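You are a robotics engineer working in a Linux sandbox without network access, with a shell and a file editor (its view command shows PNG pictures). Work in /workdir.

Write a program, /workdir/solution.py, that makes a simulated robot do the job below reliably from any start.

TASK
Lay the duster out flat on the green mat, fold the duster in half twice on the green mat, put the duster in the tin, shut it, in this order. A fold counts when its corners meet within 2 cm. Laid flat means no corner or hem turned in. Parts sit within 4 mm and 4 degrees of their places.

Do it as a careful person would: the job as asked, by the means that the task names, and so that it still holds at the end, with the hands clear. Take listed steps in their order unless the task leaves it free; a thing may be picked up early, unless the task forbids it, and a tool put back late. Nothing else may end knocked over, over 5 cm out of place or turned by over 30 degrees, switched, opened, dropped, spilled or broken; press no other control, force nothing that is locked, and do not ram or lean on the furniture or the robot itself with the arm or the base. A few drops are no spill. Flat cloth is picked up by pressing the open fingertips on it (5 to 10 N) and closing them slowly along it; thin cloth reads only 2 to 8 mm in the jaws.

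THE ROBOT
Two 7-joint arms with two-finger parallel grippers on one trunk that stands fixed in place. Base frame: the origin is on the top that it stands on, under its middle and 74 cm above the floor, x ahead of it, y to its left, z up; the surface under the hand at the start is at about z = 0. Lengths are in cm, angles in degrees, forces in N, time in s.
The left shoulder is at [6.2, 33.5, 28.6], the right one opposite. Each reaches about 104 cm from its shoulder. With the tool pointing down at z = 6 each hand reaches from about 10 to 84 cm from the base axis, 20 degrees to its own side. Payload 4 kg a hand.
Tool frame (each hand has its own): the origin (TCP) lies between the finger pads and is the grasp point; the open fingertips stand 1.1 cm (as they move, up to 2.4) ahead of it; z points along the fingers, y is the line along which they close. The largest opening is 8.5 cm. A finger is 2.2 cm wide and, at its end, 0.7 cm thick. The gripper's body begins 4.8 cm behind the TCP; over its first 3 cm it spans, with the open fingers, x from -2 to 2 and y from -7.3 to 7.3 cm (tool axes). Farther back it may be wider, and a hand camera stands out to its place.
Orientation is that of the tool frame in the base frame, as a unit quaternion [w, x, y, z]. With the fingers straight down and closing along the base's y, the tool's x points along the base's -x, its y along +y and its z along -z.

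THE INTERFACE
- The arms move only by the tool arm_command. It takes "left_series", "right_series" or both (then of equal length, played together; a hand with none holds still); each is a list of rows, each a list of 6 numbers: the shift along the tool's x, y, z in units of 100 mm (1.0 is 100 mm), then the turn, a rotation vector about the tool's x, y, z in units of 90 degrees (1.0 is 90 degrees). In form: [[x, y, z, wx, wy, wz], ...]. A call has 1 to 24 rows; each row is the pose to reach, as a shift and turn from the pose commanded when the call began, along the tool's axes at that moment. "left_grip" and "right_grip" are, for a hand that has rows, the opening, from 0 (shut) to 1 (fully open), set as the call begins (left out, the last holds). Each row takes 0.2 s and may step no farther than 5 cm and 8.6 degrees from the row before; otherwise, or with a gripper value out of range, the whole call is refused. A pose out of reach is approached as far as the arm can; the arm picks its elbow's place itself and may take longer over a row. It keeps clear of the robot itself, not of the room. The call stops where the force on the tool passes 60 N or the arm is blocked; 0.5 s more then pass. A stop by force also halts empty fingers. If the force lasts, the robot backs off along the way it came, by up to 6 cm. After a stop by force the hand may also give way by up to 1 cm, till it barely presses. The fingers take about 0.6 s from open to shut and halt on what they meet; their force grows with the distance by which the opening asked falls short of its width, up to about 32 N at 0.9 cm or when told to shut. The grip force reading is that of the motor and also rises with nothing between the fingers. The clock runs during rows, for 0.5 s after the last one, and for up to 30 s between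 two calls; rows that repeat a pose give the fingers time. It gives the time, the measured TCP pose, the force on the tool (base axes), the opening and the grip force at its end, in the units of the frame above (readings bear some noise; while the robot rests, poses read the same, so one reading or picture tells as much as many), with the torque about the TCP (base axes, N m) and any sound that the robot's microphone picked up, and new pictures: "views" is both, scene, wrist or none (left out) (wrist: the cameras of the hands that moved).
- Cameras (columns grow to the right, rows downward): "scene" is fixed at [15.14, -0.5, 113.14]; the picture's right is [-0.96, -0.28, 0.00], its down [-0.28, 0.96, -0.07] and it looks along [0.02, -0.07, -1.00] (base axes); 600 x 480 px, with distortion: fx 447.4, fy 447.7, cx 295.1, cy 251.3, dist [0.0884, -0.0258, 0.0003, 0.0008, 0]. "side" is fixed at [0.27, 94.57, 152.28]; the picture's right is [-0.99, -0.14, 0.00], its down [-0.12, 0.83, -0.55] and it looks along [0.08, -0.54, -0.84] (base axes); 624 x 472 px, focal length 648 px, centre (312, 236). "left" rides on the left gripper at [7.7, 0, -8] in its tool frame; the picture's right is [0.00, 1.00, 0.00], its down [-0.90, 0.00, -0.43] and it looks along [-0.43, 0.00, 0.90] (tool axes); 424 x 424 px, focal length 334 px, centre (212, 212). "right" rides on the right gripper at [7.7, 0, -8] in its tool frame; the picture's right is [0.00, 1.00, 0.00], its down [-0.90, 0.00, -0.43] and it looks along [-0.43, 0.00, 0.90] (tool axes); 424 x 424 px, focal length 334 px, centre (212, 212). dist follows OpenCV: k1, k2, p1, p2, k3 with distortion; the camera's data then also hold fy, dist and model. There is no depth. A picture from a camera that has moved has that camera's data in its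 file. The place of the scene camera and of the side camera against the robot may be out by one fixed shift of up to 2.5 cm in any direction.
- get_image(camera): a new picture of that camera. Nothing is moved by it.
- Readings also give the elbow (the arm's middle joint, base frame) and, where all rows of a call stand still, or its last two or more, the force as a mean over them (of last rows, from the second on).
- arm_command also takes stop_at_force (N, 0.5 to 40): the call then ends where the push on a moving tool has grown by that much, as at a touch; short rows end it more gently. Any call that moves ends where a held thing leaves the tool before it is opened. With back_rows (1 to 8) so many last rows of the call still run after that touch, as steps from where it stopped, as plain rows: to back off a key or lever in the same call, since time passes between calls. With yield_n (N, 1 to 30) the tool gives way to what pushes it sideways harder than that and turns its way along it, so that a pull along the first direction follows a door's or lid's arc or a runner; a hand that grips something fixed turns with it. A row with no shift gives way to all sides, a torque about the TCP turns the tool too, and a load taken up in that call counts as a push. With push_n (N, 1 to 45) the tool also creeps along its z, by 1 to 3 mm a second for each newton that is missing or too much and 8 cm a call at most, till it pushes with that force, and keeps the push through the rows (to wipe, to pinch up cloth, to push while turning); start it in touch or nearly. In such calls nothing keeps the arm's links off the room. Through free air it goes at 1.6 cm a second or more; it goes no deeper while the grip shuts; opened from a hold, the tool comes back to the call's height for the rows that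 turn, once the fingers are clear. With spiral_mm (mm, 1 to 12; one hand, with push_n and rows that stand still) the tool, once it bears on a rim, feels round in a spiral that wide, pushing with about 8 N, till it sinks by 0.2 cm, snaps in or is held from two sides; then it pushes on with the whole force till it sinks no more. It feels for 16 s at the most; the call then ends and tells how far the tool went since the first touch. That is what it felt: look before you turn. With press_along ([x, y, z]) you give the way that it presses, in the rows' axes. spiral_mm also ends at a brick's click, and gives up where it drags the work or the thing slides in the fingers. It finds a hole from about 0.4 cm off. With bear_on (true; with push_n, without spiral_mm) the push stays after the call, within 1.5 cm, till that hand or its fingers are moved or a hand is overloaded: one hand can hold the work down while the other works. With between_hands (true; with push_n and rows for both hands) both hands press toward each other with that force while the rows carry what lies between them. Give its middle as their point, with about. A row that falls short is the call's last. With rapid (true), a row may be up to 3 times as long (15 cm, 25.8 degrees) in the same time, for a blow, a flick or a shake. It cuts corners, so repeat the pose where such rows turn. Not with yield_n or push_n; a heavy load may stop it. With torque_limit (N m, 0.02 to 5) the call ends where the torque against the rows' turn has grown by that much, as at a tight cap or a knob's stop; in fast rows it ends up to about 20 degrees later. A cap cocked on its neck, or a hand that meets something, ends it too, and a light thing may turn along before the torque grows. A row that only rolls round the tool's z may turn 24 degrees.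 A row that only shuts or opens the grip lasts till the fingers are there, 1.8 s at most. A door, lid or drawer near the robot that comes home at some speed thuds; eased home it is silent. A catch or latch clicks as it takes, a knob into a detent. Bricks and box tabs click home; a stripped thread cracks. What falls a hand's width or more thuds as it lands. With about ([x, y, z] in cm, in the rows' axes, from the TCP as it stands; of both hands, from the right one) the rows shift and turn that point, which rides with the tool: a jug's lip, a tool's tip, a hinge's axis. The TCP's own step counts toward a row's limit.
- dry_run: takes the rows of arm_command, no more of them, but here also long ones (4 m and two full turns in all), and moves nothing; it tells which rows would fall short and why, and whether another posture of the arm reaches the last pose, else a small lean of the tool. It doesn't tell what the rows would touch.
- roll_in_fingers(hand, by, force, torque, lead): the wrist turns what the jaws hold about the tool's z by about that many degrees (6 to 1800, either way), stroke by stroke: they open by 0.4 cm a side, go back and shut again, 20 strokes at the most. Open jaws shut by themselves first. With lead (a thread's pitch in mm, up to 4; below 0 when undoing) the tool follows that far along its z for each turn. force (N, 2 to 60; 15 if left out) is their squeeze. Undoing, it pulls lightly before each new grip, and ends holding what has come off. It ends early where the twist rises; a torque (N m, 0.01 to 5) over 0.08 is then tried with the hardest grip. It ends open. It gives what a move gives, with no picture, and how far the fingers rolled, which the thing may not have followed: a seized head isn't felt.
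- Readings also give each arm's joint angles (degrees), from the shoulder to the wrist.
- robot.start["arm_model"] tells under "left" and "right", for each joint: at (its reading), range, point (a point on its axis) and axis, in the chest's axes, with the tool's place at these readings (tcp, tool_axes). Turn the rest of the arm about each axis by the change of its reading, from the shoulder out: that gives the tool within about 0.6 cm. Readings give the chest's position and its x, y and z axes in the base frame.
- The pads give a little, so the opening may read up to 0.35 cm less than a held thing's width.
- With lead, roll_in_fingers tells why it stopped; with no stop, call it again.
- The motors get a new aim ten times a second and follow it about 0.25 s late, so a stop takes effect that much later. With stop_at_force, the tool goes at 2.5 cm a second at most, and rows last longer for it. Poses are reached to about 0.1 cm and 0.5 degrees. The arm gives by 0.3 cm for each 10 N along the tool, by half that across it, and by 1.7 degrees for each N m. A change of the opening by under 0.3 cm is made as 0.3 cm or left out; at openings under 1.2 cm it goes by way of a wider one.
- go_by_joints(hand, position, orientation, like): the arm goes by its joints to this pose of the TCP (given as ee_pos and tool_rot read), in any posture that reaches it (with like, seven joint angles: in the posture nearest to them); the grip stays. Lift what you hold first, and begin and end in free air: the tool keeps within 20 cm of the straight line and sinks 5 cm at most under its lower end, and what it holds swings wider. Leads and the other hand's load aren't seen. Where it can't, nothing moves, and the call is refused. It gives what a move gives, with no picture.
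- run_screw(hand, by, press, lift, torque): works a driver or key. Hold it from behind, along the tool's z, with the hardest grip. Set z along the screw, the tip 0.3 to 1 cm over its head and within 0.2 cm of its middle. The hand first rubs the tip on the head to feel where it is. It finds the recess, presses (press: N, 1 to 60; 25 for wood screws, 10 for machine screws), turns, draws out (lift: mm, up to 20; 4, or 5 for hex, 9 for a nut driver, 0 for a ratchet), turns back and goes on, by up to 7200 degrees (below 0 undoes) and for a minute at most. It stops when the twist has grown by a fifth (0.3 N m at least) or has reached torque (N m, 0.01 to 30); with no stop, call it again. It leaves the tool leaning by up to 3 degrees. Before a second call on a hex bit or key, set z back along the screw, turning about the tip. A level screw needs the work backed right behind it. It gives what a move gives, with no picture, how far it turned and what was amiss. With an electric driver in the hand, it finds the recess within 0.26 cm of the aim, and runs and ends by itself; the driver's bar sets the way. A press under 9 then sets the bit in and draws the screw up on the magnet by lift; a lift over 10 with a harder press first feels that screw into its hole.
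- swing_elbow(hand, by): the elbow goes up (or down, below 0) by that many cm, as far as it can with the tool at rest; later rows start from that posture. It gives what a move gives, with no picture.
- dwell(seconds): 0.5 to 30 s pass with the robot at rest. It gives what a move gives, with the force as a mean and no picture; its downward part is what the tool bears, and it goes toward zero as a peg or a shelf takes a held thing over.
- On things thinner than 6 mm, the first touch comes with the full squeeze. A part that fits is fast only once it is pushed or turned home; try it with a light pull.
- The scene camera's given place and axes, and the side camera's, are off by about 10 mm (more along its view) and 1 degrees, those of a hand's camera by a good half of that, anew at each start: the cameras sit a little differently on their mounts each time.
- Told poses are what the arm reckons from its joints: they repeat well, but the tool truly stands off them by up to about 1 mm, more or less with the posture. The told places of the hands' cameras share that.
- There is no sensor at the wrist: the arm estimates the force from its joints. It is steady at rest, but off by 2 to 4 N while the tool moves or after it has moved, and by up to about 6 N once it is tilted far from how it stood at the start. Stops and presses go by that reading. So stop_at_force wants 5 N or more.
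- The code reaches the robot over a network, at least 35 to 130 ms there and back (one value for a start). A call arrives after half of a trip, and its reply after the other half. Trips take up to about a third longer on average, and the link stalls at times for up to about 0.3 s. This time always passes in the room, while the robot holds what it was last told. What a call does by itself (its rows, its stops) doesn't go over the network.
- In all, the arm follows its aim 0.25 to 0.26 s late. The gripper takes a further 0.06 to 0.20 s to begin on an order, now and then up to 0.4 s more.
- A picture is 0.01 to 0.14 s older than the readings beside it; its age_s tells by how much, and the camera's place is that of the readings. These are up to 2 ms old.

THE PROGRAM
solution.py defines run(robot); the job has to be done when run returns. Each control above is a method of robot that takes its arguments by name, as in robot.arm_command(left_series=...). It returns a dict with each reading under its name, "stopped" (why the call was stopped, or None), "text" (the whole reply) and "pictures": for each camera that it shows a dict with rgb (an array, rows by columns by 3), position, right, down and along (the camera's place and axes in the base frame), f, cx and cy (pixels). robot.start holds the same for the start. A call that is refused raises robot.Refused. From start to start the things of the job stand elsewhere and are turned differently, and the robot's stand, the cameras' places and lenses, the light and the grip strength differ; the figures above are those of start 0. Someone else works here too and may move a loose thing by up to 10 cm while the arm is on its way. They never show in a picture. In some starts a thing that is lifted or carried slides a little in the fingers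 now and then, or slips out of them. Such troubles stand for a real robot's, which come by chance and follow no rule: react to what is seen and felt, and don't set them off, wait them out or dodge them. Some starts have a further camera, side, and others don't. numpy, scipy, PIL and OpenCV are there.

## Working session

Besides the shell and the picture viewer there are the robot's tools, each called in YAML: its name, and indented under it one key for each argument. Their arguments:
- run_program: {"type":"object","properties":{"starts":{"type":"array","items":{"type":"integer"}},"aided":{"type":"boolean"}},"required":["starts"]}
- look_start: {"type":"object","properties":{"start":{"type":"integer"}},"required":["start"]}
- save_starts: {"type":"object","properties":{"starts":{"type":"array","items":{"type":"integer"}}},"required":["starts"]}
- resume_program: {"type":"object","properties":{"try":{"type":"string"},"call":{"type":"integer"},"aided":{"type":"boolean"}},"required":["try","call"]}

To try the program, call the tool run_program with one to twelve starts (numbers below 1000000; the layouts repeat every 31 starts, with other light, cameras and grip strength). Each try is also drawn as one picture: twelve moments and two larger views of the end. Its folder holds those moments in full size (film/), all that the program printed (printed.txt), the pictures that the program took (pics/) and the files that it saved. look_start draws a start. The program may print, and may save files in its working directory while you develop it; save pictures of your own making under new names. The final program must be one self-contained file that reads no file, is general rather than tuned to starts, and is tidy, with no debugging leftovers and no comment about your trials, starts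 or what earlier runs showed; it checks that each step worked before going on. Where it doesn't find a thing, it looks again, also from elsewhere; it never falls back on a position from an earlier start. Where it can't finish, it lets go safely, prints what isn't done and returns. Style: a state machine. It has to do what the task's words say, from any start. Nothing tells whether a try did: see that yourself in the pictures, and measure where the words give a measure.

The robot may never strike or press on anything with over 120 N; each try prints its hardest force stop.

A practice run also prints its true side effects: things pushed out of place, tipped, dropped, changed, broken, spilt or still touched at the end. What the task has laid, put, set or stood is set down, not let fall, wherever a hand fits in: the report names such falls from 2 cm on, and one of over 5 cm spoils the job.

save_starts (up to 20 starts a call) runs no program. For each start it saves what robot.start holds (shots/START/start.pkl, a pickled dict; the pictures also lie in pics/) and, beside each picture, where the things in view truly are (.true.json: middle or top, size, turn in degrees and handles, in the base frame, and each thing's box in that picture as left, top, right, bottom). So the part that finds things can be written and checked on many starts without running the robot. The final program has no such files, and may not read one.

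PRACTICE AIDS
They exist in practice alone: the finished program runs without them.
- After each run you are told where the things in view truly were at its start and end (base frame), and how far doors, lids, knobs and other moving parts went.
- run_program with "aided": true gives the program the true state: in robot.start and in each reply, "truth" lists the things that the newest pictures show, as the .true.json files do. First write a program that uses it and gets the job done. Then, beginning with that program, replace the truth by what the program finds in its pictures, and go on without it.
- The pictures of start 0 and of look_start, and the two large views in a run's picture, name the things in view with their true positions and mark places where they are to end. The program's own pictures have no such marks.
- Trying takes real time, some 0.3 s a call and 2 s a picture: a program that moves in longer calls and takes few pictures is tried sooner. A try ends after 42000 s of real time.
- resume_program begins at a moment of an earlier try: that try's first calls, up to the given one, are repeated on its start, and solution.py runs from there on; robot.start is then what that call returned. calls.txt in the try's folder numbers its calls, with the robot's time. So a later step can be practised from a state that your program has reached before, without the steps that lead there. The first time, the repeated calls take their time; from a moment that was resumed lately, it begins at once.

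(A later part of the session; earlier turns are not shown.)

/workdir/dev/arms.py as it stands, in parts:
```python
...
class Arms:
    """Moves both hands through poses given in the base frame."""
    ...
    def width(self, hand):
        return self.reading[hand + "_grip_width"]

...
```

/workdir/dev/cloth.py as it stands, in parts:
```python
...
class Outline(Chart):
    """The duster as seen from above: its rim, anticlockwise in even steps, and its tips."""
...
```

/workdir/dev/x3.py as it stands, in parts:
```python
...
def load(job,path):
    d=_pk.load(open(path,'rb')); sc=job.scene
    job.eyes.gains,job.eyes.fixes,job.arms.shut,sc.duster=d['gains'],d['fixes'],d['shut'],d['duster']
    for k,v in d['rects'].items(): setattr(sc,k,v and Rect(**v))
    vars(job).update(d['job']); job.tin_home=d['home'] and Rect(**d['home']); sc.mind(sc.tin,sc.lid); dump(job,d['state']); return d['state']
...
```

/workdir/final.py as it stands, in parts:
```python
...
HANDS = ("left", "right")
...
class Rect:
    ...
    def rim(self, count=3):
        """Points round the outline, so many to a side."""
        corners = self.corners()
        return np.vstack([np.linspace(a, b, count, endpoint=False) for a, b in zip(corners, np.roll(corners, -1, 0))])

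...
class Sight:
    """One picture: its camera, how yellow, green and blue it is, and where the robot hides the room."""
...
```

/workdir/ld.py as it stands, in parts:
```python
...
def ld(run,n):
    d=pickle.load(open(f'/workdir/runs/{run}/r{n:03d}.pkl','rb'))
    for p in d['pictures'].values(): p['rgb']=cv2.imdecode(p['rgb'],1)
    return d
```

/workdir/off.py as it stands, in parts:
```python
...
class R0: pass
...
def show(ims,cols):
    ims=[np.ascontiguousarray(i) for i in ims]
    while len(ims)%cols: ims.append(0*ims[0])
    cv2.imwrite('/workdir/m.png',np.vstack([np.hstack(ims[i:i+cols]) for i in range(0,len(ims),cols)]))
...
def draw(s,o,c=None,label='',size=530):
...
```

run_program:
  starts: [0,1,2,3,4,5,6,8,14,15,19,24]
  aided: true

```text
start 0: the program ran to its end; ended at 652 s after 326 calls; force stops 0; side effects: none; picture: runs/028_start0/film.png
truly, at the start (base frame, cm): duster middle [10.2, -13.2, 2.0], its own corners [[6.0, -10.5, 0.1], [10.5, -23.5, 0.1], [14.7, -23.5, 0.1], [12.4, -1.9, 0.3]], 33% lying open; green mat top [15.0, 17.0, 0.2], turned -90.0 degrees; tin top [44.9, -7.2, 0.4], turned 54.0 degrees; tin middle [44.9, -7.2, 2.5], turned 54.0 degrees; tin lid middle [33.5, -42.2, 1.8], turned 7.0 degrees
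truly, at the end (base frame, cm): duster middle [22.8, 19.2, 1.7], its own corners [[16.8, 19.4, 0.3], [15.1, 23.5, 1.6], [19.5, 10.9, 0.3], [30.2, 23.1, 0.4]], 37% lying open; green mat top [15.0, 17.0, 0.2], turned -90.0 degrees; tin top [51.3, -16.9, 0.4], turned 53.0 degrees; tin middle [51.3, -16.9, 2.5], turned 53.0 degrees; tin lid middle [33.5, -42.2, 1.8], turned 7.0 degrees; new screen middle [24.0, 46.5, 1.3], turned -90.0 degrees; screen rest middle [23.5, 46.5, 0.6], turned -90.0 degrees; yellow scrap tray middle [8.0, 45.5, 1.3], turned -90.0 degrees; keypad phone leaflet middle [43.4, 64.0, 13.3], turned -90.0 degrees; red battery cover middle [17.5, 64.0, 2.4], turned -90.0 degrees
spread: the duster slipped out of the fingers
ENOUGH

start 1: the program ran to its end; ended at 688 s after 346 calls; force stops 0; side effects: none; picture: runs/028_start1/film.png
truly, at the start (base frame, cm): duster middle [5.0, -14.7, 1.8], its own corners [[0.4, -10.9, 0.1], [0.7, -24.5, 0.1], [6.0, -25.1, 3.4], [10.7, -6.0, 0.1]], 35% lying open; green mat top [15.0, 17.0, 0.2], turned -90.0 degrees; tin top [43.7, -6.2, 0.5], turned 14.0 degrees; tin middle [43.8, -6.2, 2.6], turned 14.0 degrees; tin lid middle [40.9, -32.4, 1.8], turned -85.0 degrees
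truly, at the end (base frame, cm): duster middle [29.8, 18.6, 1.1], its own corners [[32.0, 24.1, 0.3], [25.0, 6.0, 1.8], [25.4, 4.6, 1.0], [30.6, 23.4, 0.3]], 35% lying open; green mat top [15.0, 17.0, 0.2], turned -90.0 degrees; tin top [53.8, -6.1, 0.4], turned 0.0 degrees; tin middle [53.8, -6.1, 2.5], turned 0.0 degrees; tin lid middle [40.9, -32.4, 1.8], turned -85.0 degrees; new screen middle [24.0, 46.5, 1.3], turned -90.0 degrees; screen rest middle [23.5, 46.5, 0.6], turned -90.0 degrees; yellow scrap tray middle [8.0, 45.5, 1.3], turned -90.0 degrees; keypad phone leaflet middle [43.4, 64.0, 13.3], turned -90.0 degrees; red battery cover middle [17.5, 64.0, 2.4], turned -90.0 degrees; inner frame middle [17.5, 64.0, 2.4], turned -90.0 degrees
fold_twice: the duster does not come into the fingers
ENOUGH

start 2: the program ran to its end; ended at 576 s after 271 calls; force stops 0; side effects: none; picture: runs/028_start2/film.png
truly, at the start (base frame, cm): duster middle [5.7, -14.9, 1.7], its own corners [[2.1, -11.6, 0.1], [3.3, -24.8, 0.1], [6.3, -25.8, 1.2], [14.4, -6.0, 0.1]], 36% lying open; green mat top [15.0, 17.0, 0.2], turned -90.0 degrees; tin top [42.1, -11.9, 0.4], turned -159.0 degrees; tin middle [42.1, -11.9, 2.5], turned -159.0 degrees; tin lid middle [27.0, -42.7, 1.8], turned 136.0 degrees
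truly, at the end (base frame, cm): duster middle [28.1, 18.2, 1.3], its own corners [[26.5, 4.2, 2.0], [34.2, 19.1, 0.1], [34.2, 22.4, 1.8], [23.7, 8.3, 1.9]], 37% lying open; green mat top [15.0, 17.0, 0.2], turned -90.0 degrees; tin top [46.3, -20.0, 0.4], turned -160.0 degrees; tin middle [46.3, -20.0, 2.5], turned -160.0 degrees; tin lid middle [27.0, -42.7, 1.8], turned 136.0 degrees; new screen middle [24.0, 46.5, 1.3], turned -90.0 degrees; screen rest middle [23.5, 46.5, 0.6], turned -90.0 degrees; yellow scrap tray middle [8.0, 45.5, 1.3], turned -90.0 degrees; keypad phone leaflet middle [43.4, 64.0, 13.3], turned -90.0 degrees
ENOUGH

start 3: the program ran to its end; ended at 702 s after 328 calls; force stops 0; side effects: pc cloth is still touched; picture: runs/028_start3/film.png
truly, at the start (base frame, cm): duster middle [9.8, -16.3, 1.7], its own corners [[6.0, -12.4, 0.1], [7.4, -27.2, 0.3], [13.6, -26.5, 0.1], [16.1, -3.4, 0.2]], 40% lying open; green mat top [15.0, 17.0, 0.2], turned -90.0 degrees; tin top [40.0, -9.5, 0.4], turned 107.0 degrees; tin middle [40.0, -9.5, 2.5], turned 107.0 degrees; tin lid middle [31.8, -34.5, 1.8], turned 77.0 degrees
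truly, at the end (base frame, cm): duster middle [12.7, 24.5, 1.3], its own corners [[2.7, 22.1, 1.8], [28.8, 26.9, 3.3], [16.0, 11.2, 0.3], [1.3, 24.4, 0.4]], 42% lying open; green mat top [15.0, 17.0, 0.2], turned -90.0 degrees; tin top [54.2, -9.5, 0.4], turned 90.0 degrees; tin middle [54.2, -9.5, 2.5], turned 90.0 degrees; tin lid middle [31.8, -34.5, 1.8], turned 77.0 degrees; new screen middle [24.0, 46.5, 1.3], turned -90.0 degrees; screen rest middle [23.5, 46.5, 0.6], turned -90.0 degrees; yellow scrap tray middle [8.0, 45.5, 1.3], turned -90.0 degrees; keypad phone leaflet middle [43.4, 64.0, 13.3], turned -90.0 degrees
ENOUGH

start 4: the program ran to its end; ended at 595 s after 283 calls; force stops 0; side effects: none; picture: runs/028_start4/film.png
truly, at the start (base frame, cm): duster middle [9.5, -15.5, 1.7], its own corners [[5.4, -13.0, 0.1], [11.1, -24.6, 0.6], [14.1, -25.8, 0.5], [13.3, -2.4, 0.1]], 39% lying open; green mat top [15.0, 17.0, 0.2], turned -90.0 degrees; tin top [41.3, -15.0, 0.4], turned -140.0 degrees; tin middle [41.3, -15.0, 2.5], turned -140.0 degrees; tin lid middle [27.8, -41.8, 1.8], turned -78.0 degrees
truly, at the end (base frame, cm): duster middle [22.2, 22.6, 1.4], its own corners [[12.7, 13.6, 1.4], [25.8, 32.0, 0.3], [27.1, 28.5, 1.9], [22.6, 14.2, 1.2]], 36% lying open; green mat top [15.0, 17.0, 0.2], turned -90.0 degrees; tin top [47.3, -21.2, 0.4], turned -141.0 degrees; tin middle [47.3, -21.2, 2.5], turned -141.0 degrees; tin lid middle [27.8, -41.8, 1.8], turned -78.0 degrees; new screen middle [24.0, 46.5, 1.3], turned -90.0 degrees; screen rest middle [23.5, 46.5, 0.6], turned -90.0 degrees; yellow scrap tray middle [8.0, 45.5, 1.3], turned -90.0 degrees; keypad phone leaflet middle [43.4, 64.0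, 13.3], turned -90.0 degrees; red battery cover middle [17.5, 64.0, 2.4], turned -90.0 degrees; inner frame middle [17.5, 64.0, 2.4], turned -90.0 degrees
spread: the duster slipped out of the fingers
ENOUGH

start 5: the program ran to its end; ended at 731 s after 374 calls; force stops 0; side effects: none; picture: runs/028_start5/film.png
truly, at the start (base frame, cm): duster middle [7.7, -16.3, 1.8], its own corners [[2.5, -15.2, 0.1], [7.8, -26.5, 0.1], [8.5, -26.4, 0.5], [12.1, -3.9, 0.1]], 30% lying open; green mat top [15.0, 17.0, 0.2], turned -90.0 degrees; tin top [45.0, -8.5, 0.4], turned -13.0 degrees; tin middle [45.0, -8.5, 2.5], turned -13.0 degrees; tin lid middle [37.2, -36.5, 1.8], turned -63.0 degrees
truly, at the end (base frame, cm): duster middle [15.8, 15.6, 0.4], its own corners [[7.7, -1.9, 0.3], [-1.7, 23.7, 0.5], [23.9, 33.3, 0.4], [33.4, 7.7, 0.6]], 99% lying open; green mat top [15.0, 17.0, 0.2], turned -90.0 degrees; tin top [52.9, -8.4, 0.4], turned -12.0 degrees; tin middle [52.9, -8.4, 2.5], turned -12.0 degrees; tin lid middle [37.2, -36.5, 1.8], turned -63.0 degrees; red battery cover middle [17.5, 64.0, 2.4], turned -90.0 degrees; inner frame middle [17.5, 64.0, 2.4], turned -90.0 degrees; keypad phone leaflet middle [43.4, 64.0, 13.3], turned -90.0 degrees; new screen middle [24.0, 46.5, 1.3], turned -90.0 degrees; screen rest middle [23.5, 46.5, 0.6], turned -90.0 degrees; yellow scrap tray middle [8.0, 45.5, 1.3], turned -90.0 degrees
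fold_once: the duster is not where it was
fold_once: the duster is not where it was
fold_once: the duster is not where it was
fold_once: the duster is not where it was
fold_once: the duster is not where it was
fold_once: the duster is not where it was
fold_once: the duster is not where it was
fold_once: the duster is not where it was
fold_once: the duster is not where it was
fold_once: the duster is not where it was
fold_once: the duster is not where it was
fold_once: the duster is not where it was
fold_once: the duster is not where it was
fold_once: the duster is not where it was
fold_once: the duster is not where it was
fold_once: the duster is not where it was
fold_once: the duster is not where it was
Not done: folding it twice, putting it in the tin, shutting the tin

start 6: the program ran to its end; ended at 662 s after 308 calls; force stops 0; side effects: none; picture: runs/028_start6/film.png
truly, at the start (base frame, cm): duster middle [9.7, -14.6, 1.7], its own corners [[7.0, -12.4, 0.1], [9.1, -23.9, 0.1], [10.9, -25.6, 0.1], [14.6, -5.8, 0.1]], 33% lying open; green mat top [15.0, 17.0, 0.2], turned -90.0 degrees; tin top [38.6, -15.1, 0.4], turned -76.0 degrees; tin middle [38.6, -15.1, 2.5], turned -76.0 degrees; tin lid middle [33.2, -42.3, 1.8], turned 5.0 degrees
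truly, at the end (base frame, cm): duster middle [25.4, 20.9, 0.9], its own corners [[41.4, 16.4, 0.4], [16.5, 11.3, 1.3], [11.9, 20.0, 0.3], [31.8, 21.6, 2.3]], 50% lying open; green mat top [15.0, 17.0, 0.2], turned -90.0 degrees; tin top [40.6, -21.0, 0.4], turned -90.0 degrees; tin middle [40.6, -21.0, 2.5], turned -90.0 degrees; tin lid middle [33.2, -42.3, 1.8], turned 5.0 degrees; new screen middle [24.0, 46.5, 1.3], turned -90.0 degrees; screen rest middle [23.5, 46.5, 0.6], turned -90.0 degrees; yellow scrap tray middle [8.0, 45.5, 1.3], turned -90.0 degrees; keypad phone leaflet middle [43.4, 64.0, 13.3], turned -90.0 degrees; red battery cover middle [17.5, 64.0, 2.4], turned -90.0 degrees; red faceplate middle [17.5, 64.0, 1.9], turned -90.0 degrees; inner frame middle [17.5, 64.0, 2.4], turned -90.0 degrees
ENOUGH

start 8: the program ran to its end; ended at 635 s after 314 calls; force stops 0; side effects: none; picture: runs/028_start8/film.png
truly, at the start (base frame, cm): duster middle [9.6, -16.4, 2.0], its own corners [[4.8, -12.3, 0.2], [8.7, -26.4, 0.5], [11.3, -25.2, 2.4], [14.7, -4.0, 0.2]], 33% lying open; green mat top [15.0, 17.0, 0.2], turned -90.0 degrees; tin top [34.8, -1.2, 0.6], turned 165.0 degrees; tin middle [34.8, -1.2, 2.7], turned 165.0 degrees; tin lid middle [37.7, -36.8, 1.8], turned -156.0 degrees
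truly, at the end (base frame, cm): duster middle [25.7, 16.0, 1.1], its own corners [[20.4, 6.5, 1.3], [12.7, 23.6, 3.0], [29.3, 31.3, 2.7], [34.1, 9.0, 1.0]], 59% lying open; green mat top [15.0, 17.0, 0.2], turned -90.0 degrees; tin top [53.0, -1.1, 0.4], turned 180.0 degrees; tin middle [53.0, -1.1, 2.5], turned 180.0 degrees; tin lid middle [37.7, -36.8, 1.8], turned -156.0 degrees; new screen middle [24.0, 46.5, 1.3], turned -90.0 degrees; screen rest middle [23.5, 46.5, 0.6], turned -90.0 degrees; yellow scrap tray middle [8.0, 45.5, 1.3], turned -90.0 degrees; keypad phone leaflet middle [43.4, 64.0, 13.3], turned -90.0 degrees
spread: the duster is not where it was
spread: the duster is not where it was
ENOUGH

start 14: the program ran to its end; ended at 562 s after 267 calls; force stops 0; side effects: none; picture: runs/028_start14/film.png
truly, at the start (base frame, cm): duster middle [11.2, -17.8, 1.9], its own corners [[6.4, -14.6, 0.1], [10.1, -27.7, 0.6], [17.0, -27.5, 0.2], [15.0, -5.8, 0.2]], 35% lying open; green mat top [15.0, 17.0, 0.2], turned -90.0 degrees; tin top [42.4, -2.8, 0.5], turned -135.0 degrees; tin middle [42.5, -2.8, 2.6], turned -135.0 degrees; tin lid middle [23.4, -43.1, 1.8], turned 97.0 degrees
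truly, at the end (base frame, cm): duster middle [26.9, 13.4, 1.3], its own corners [[23.5, 10.5, 1.3], [31.9, 31.9, 0.3], [24.2, 9.0, 1.8], [21.9, -3.4, 0.1]], 47% lying open; green mat top [15.0, 17.0, 0.2], turned -90.0 degrees; tin top [50.6, -17.1, 0.4], turned -136.0 degrees; tin middle [50.6, -17.1, 2.5], turned -136.0 degrees; tin lid middle [23.4, -43.1, 1.8], turned 97.0 degrees; new screen middle [24.0, 46.5, 1.3], turned -90.0 degrees; screen rest middle [23.5, 46.5, 0.6], turned -90.0 degrees; yellow scrap tray middle [8.0, 45.5, 1.3], turned -90.0 degrees; keypad phone leaflet middle [43.4, 64.0, 13.3], turned -90.0 degrees; red battery cover middle [17.5, 64.0, 2.4], turned -90.0 degrees; inner frame middle [17.5, 64.0, 2.4], turned -90.0 degrees
ENOUGH

start 15: the program ran to its end; ended at 560 s after 257 calls; force stops 0; side effects: none; picture: runs/028_start15/film.png
truly, at the start (base frame, cm): duster middle [8.5, -16.4, 1.4], its own corners [[6.7, -13.1, 0.1], [5.7, -26.5, 0.1], [8.9, -26.9, 0.1], [12.5, -7.2, 0.1]], 32% lying open; green mat top [15.0, 17.0, 0.2], turned -90.0 degrees; tin top [40.8, -14.2, 0.4], turned -88.0 degrees; tin middle [40.8, -14.2, 2.5], turned -88.0 degrees; tin lid middle [41.6, -40.0, 1.8], turned 34.0 degrees
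truly, at the end (base frame, cm): duster middle [30.0, 14.8, 1.1], its own corners [[24.9, 10.7, 1.3], [30.1, -2.1, 1.5], [27.7, 10.2, 1.6], [32.8, 32.6, 0.3]], 46% lying open; green mat top [15.0, 17.0, 0.2], turned -90.0 degrees; tin top [53.0, -16.1, 0.4], turned -90.0 degrees; tin middle [53.0, -16.1, 2.5], turned -90.0 degrees; tin lid middle [41.6, -40.0, 1.8], turned 34.0 degrees; new screen middle [24.0, 46.5, 1.3], turned -90.0 degrees; screen rest middle [23.5, 46.5, 0.6], turned -90.0 degrees; yellow scrap tray middle [8.0, 45.5, 1.3], turned -90.0 degrees; keypad phone leaflet middle [43.4, 64.0, 13.3], turned -90.0 degrees; red battery cover middle [17.5, 64.0, 2.4], turned -90.0 degrees; red faceplate middle [17.5, 64.0, 1.9], turned -90.0 degrees; inner frame middle [17.5, 64.0, 2.4], turned -90.0 degrees
spread: the duster is not where it was
ENOUGH

start 19: the program ran to its end; ended at 614 s after 302 calls; force stops 0; side effects: none; picture: runs/028_start19/film.png
truly, at the start (base frame, cm): duster middle [11.2, -17.8, 1.9], its own corners [[6.4, -14.6, 0.1], [10.1, -27.7, 0.6], [17.0, -27.5, 0.2], [15.0, -5.8, 0.2]], 35% lying open; green mat top [15.0, 17.0, 0.2], turned -90.0 degrees; tin top [32.1, -17.3, 0.4], turned -89.0 degrees; tin middle [32.1, -17.3, 2.5], turned -89.0 degrees; tin lid middle [29.7, -44.0, 1.8], turned 13.0 degrees
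truly, at the end (base frame, cm): duster middle [27.3, 17.9, 1.6], its own corners [[30.5, 20.9, 3.2], [34.2, 10.0, 3.4], [22.9, 8.1, 0.9], [16.3, 24.0, 2.8]], 30% lying open; green mat top [15.0, 17.0, 0.2], turned -90.0 degrees; tin top [40.1, -21.1, 0.4], turned -91.0 degrees; tin middle [40.1, -21.1, 2.5], turned -91.0 degrees; tin lid middle [29.7, -44.0, 1.8], turned 13.0 degrees; new screen middle [24.0, 46.5, 1.3], turned -90.0 degrees; screen rest middle [23.5, 46.5, 0.6], turned -90.0 degrees; yellow scrap tray middle [8.0, 45.5, 1.3], turned -90.0 degrees; keypad phone leaflet middle [43.4, 64.0, 13.3], turned -90.0 degrees
ENOUGH

start 24: the program ran to its end; ended at 645 s after 318 calls; force stops 0; side effects: none; picture: runs/028_start24/film.png
truly, at the start (base frame, cm): duster middle [4.0, -18.0, 2.1], its own corners [[-0.3, -13.9, 0.1], [-0.1, -26.7, 0.2], [2.4, -25.2, 2.5], [12.0, -6.0, 0.2]], 32% lying open; green mat top [15.0, 17.0, 0.2], turned -90.0 degrees; tin top [43.0, -10.1, 0.4], turned -34.0 degrees; tin middle [43.0, -10.1, 2.5], turned -34.0 degrees; tin lid middle [40.7, -40.4, 1.8], turned -155.0 degrees
truly, at the end (base frame, cm): duster middle [20.6, 14.1, 1.2], its own corners [[29.9, 0.6, 2.4], [29.7, 26.9, 1.6], [21.7, 19.8, 1.8], [23.1, 7.7, 1.1]], 55% lying open; green mat top [15.0, 17.0, 0.2], turned -90.0 degrees; tin top [51.2, -18.3, 0.4], turned -35.0 degrees; tin middle [51.2, -18.3, 2.5], turned -35.0 degrees; tin lid middle [40.7, -40.4, 1.8], turned -155.0 degrees; new screen middle [24.0, 46.5, 1.3], turned -90.0 degrees; screen rest middle [23.5, 46.5, 0.6], turned -90.0 degrees; yellow scrap tray middle [8.0, 45.5, 1.3], turned -90.0 degrees; keypad phone leaflet middle [43.4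, 64.0, 13.3], turned -90.0 degrees
spread: the duster is not where it was
ENOUGH
```

```bash
cd /workdir && cat ld.py && cat > st.py <<'EOF'
# st.py SIZE COLS run[:from-to] ...: top-down picture at each find_duster, labelled with what followed
from off import *
import pickle,os
size,cols=int(sys.argv[1]),int(sys.argv[2]); cx,cy,reach=map(float,os.environ.get('A','20,14,27').split(',')); ims=[]
for run in sys.argv[3:]:
    lo,hi=0,9999
    if ':' in run: run,r=run.split(':'); lo,hi=map(int,r.split('-'))
    st=pickle.load(open(sorted(glob.glob(f'runs/{run}/state*.pk'))[-1],'rb')); items=[]; n=0; pics=[]; last=None
    for l in open(f'runs/{run}/log.txt'):
        m=re.match(r'(\d+) \w+ t=',l)
        if m:
            n=int(m[1])
            if "'wrist'" in l: pics.append(n)
        if l.startswith('STATE'): pics=[]
        if l.startswith('== find_duster'): last=[pics[-1],[],re.search(r'Outline\((a\S+)',l)[1]]; items.append(last)
        if last and re.match(r'>> (drag|lay|tug|\w+)|STATE (fold|check|stow|put)|PRINT',l) and l.split()[1] not in('take','trail','stretch','release','let_go','move_tin'): last[1].append(l.split()[1][:8] if l[0]!='P' else '!')
    for n,acts,area in items:
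        if not lo<=n<=hi: continue
        d=ld(run,n); r=R0(); r.start=d; a=Arms(r); c=[k for k in d['pictures'] if k in HANDS][0]; p=d['pictures'][c]
        s=Sight(p,st['gains'][c],st['fixes'][c],((),()),a.width(c)); s.rgb=p['rgb']; t={t['name']:t for t in d.get('truth',[])}.get('duster')
        o=Outline([s],(cx,cy) if not t or t['centre'][1]>-8 else t['centre'][:2],reach); o.rim=o.rim[:0]
        ims.append(draw(s,o,t and np.array(t['own_corners']),f"{run[9:]}.{n} {t and t['lies_open']} {area} {' '.join(acts)}",size))
    if os.environ.get('R'):
        while len(ims)%cols: ims.append(0*ims[0])
show(ims,cols)
EOF
python3 st.py 270 7 028_start0 028_start1 028_start2
```

```text
import pickle,cv2,glob,numpy as np
def ld(run,n):
    d=pickle.load(open(f'/workdir/runs/{run}/r{n:03d}.pkl','rb'))
    for p in d['pictures'].values(): p['rgb']=cv2.imdecode(p['rgb'],1)
    return d
```

View /workdir/m.png

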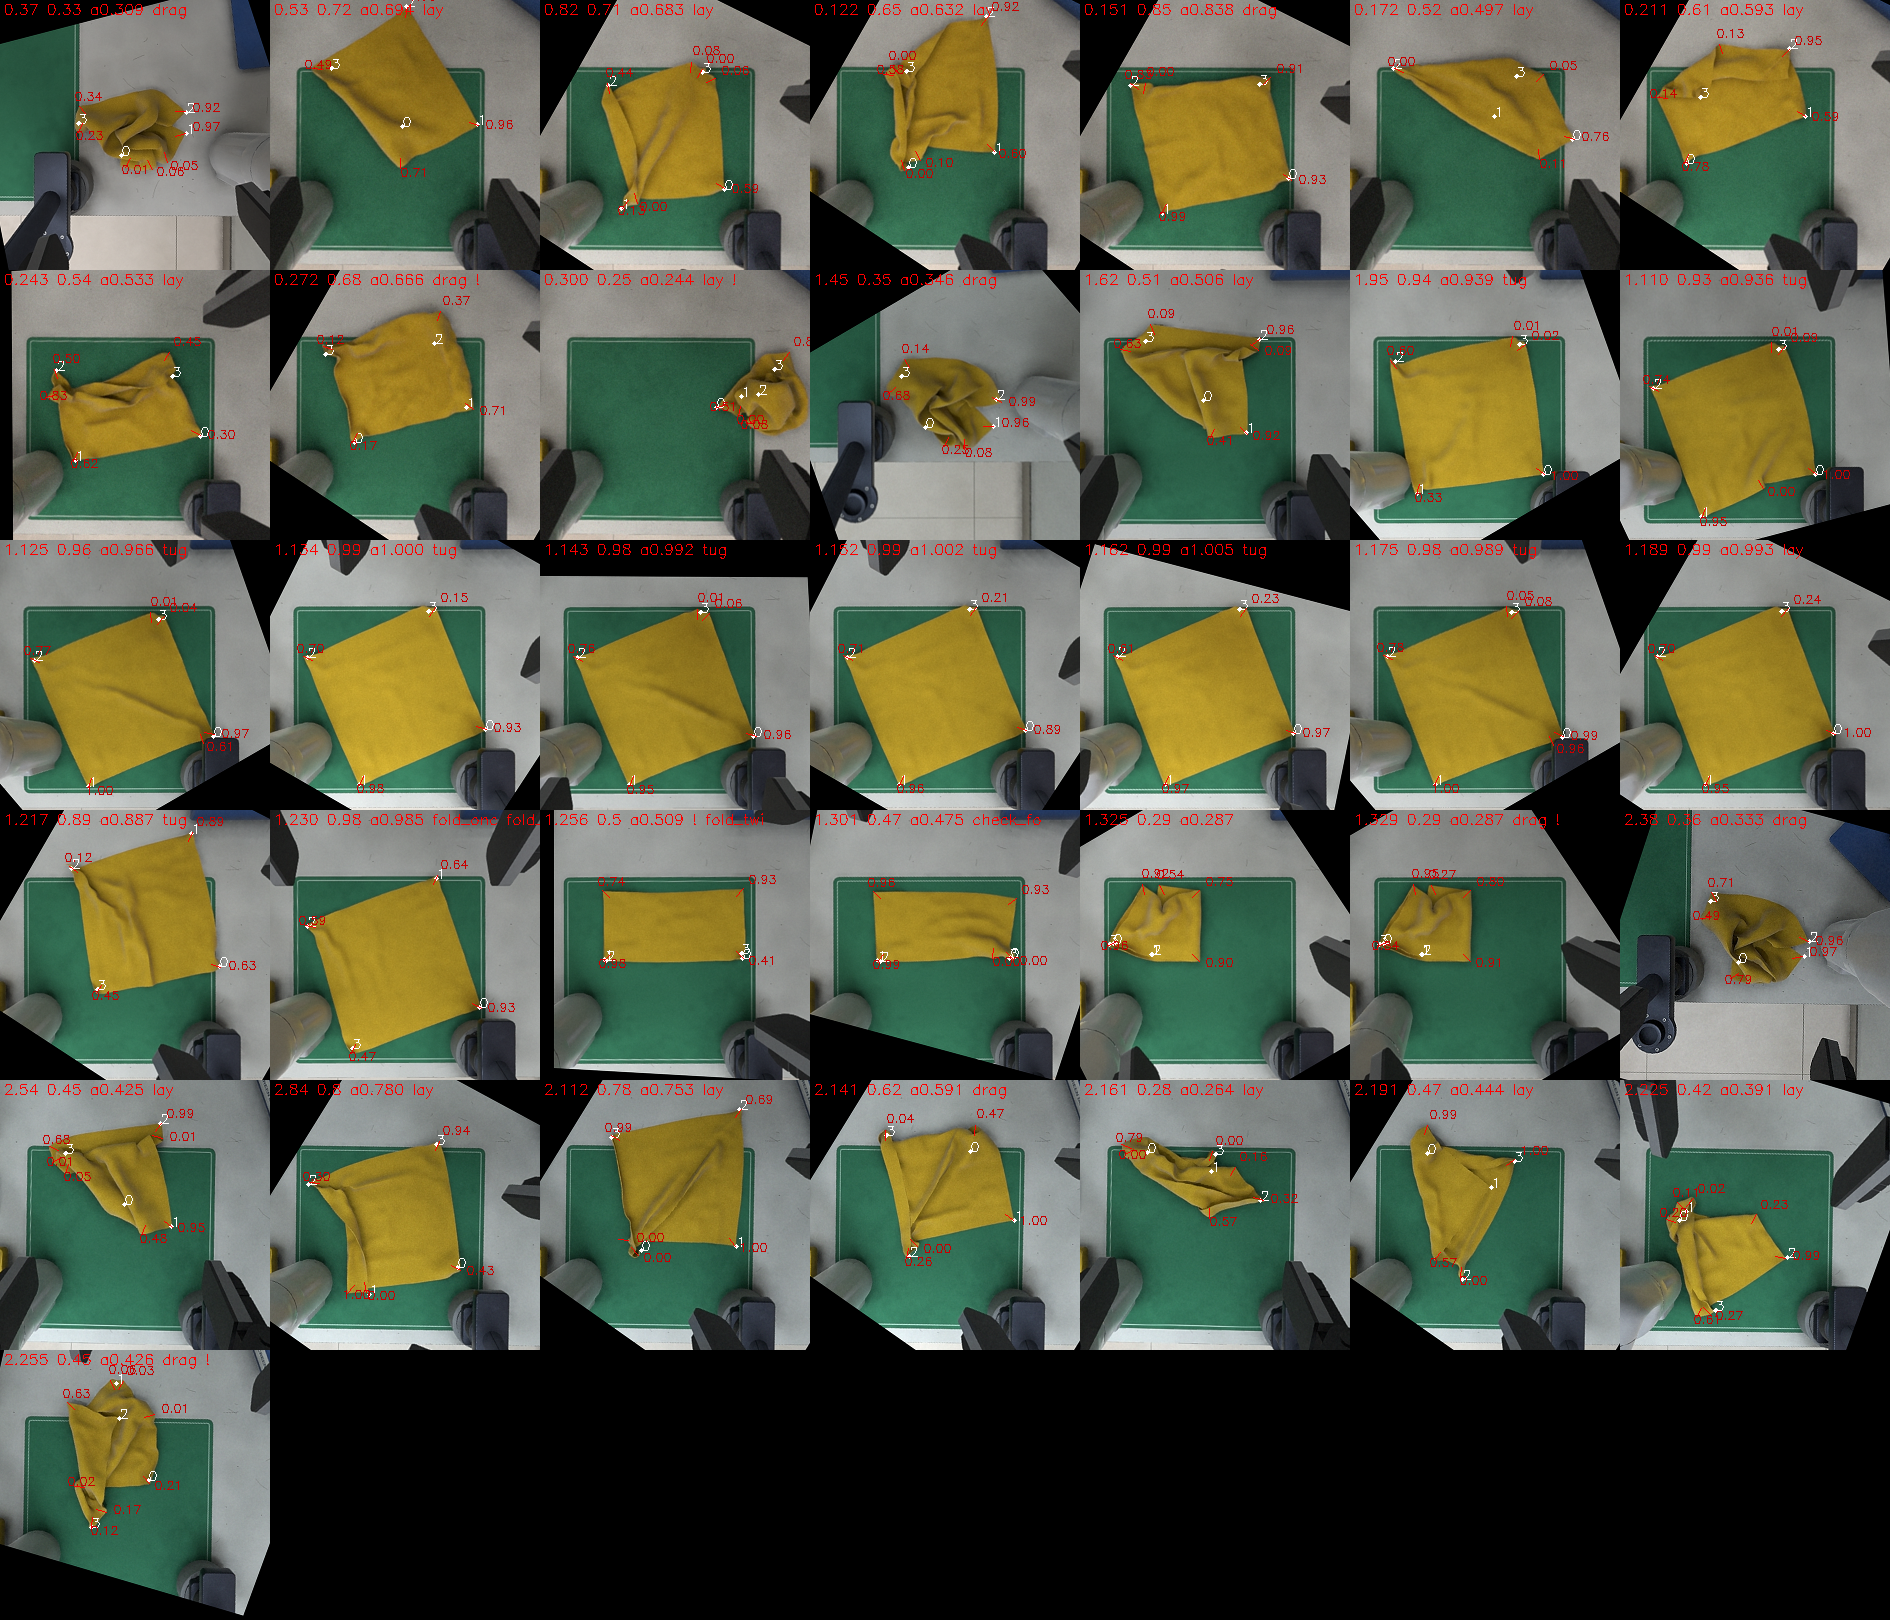

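```bash
cd /workdir; wc -l dev/*.py; cat mk.sh; ls runs* -d 2>/dev/null; ls
```

```text
  193 dev/arms.py
  107 dev/cloth.py
  229 dev/core.py
   51 dev/eyes.py
   86 dev/fake.py
  128 dev/flat.py
   40 dev/fold.py
    1 dev/full.py
  140 dev/hands.py
   12 dev/lid1.py
  159 dev/main.py
  116 dev/scene.py
  189 dev/sight.py
   28 dev/spy.py
  125 dev/tin.py
   68 dev/x3.py
 1672 total
cd /workdir/dev; cat core.py sight.py cloth.py arms.py eyes.py scene.py hands.py flat.py fold.py tin.py main.py > ../final.py
if [ -n "$1" ]; then cat ../final.py spy.py x3.py $1.py > ../solution.py; else cp ../final.py ../solution.py; fi; cd ..; python3 -m py_compile solution.py
runs
__pycache__
cal1.pkl
cal31.pkl
cal35.pkl
cal4.pkl
cal8.pkl
common.py
dev
dev_016
dev_025
drift.py
f19.txt
f3.txt
final.py
ld.py
lg.py
m.png
m0.png
m1.png
m2.png
mk.sh
mon.py
o.py
off.py
pics
runs
shots
show.py
show2.py
solution.py
st.py
start0
sub.py
t1.py
t2.py
t3.py
t4.py
t5.py
t6.py
t7.py
t8.py
v.py
w.py
```

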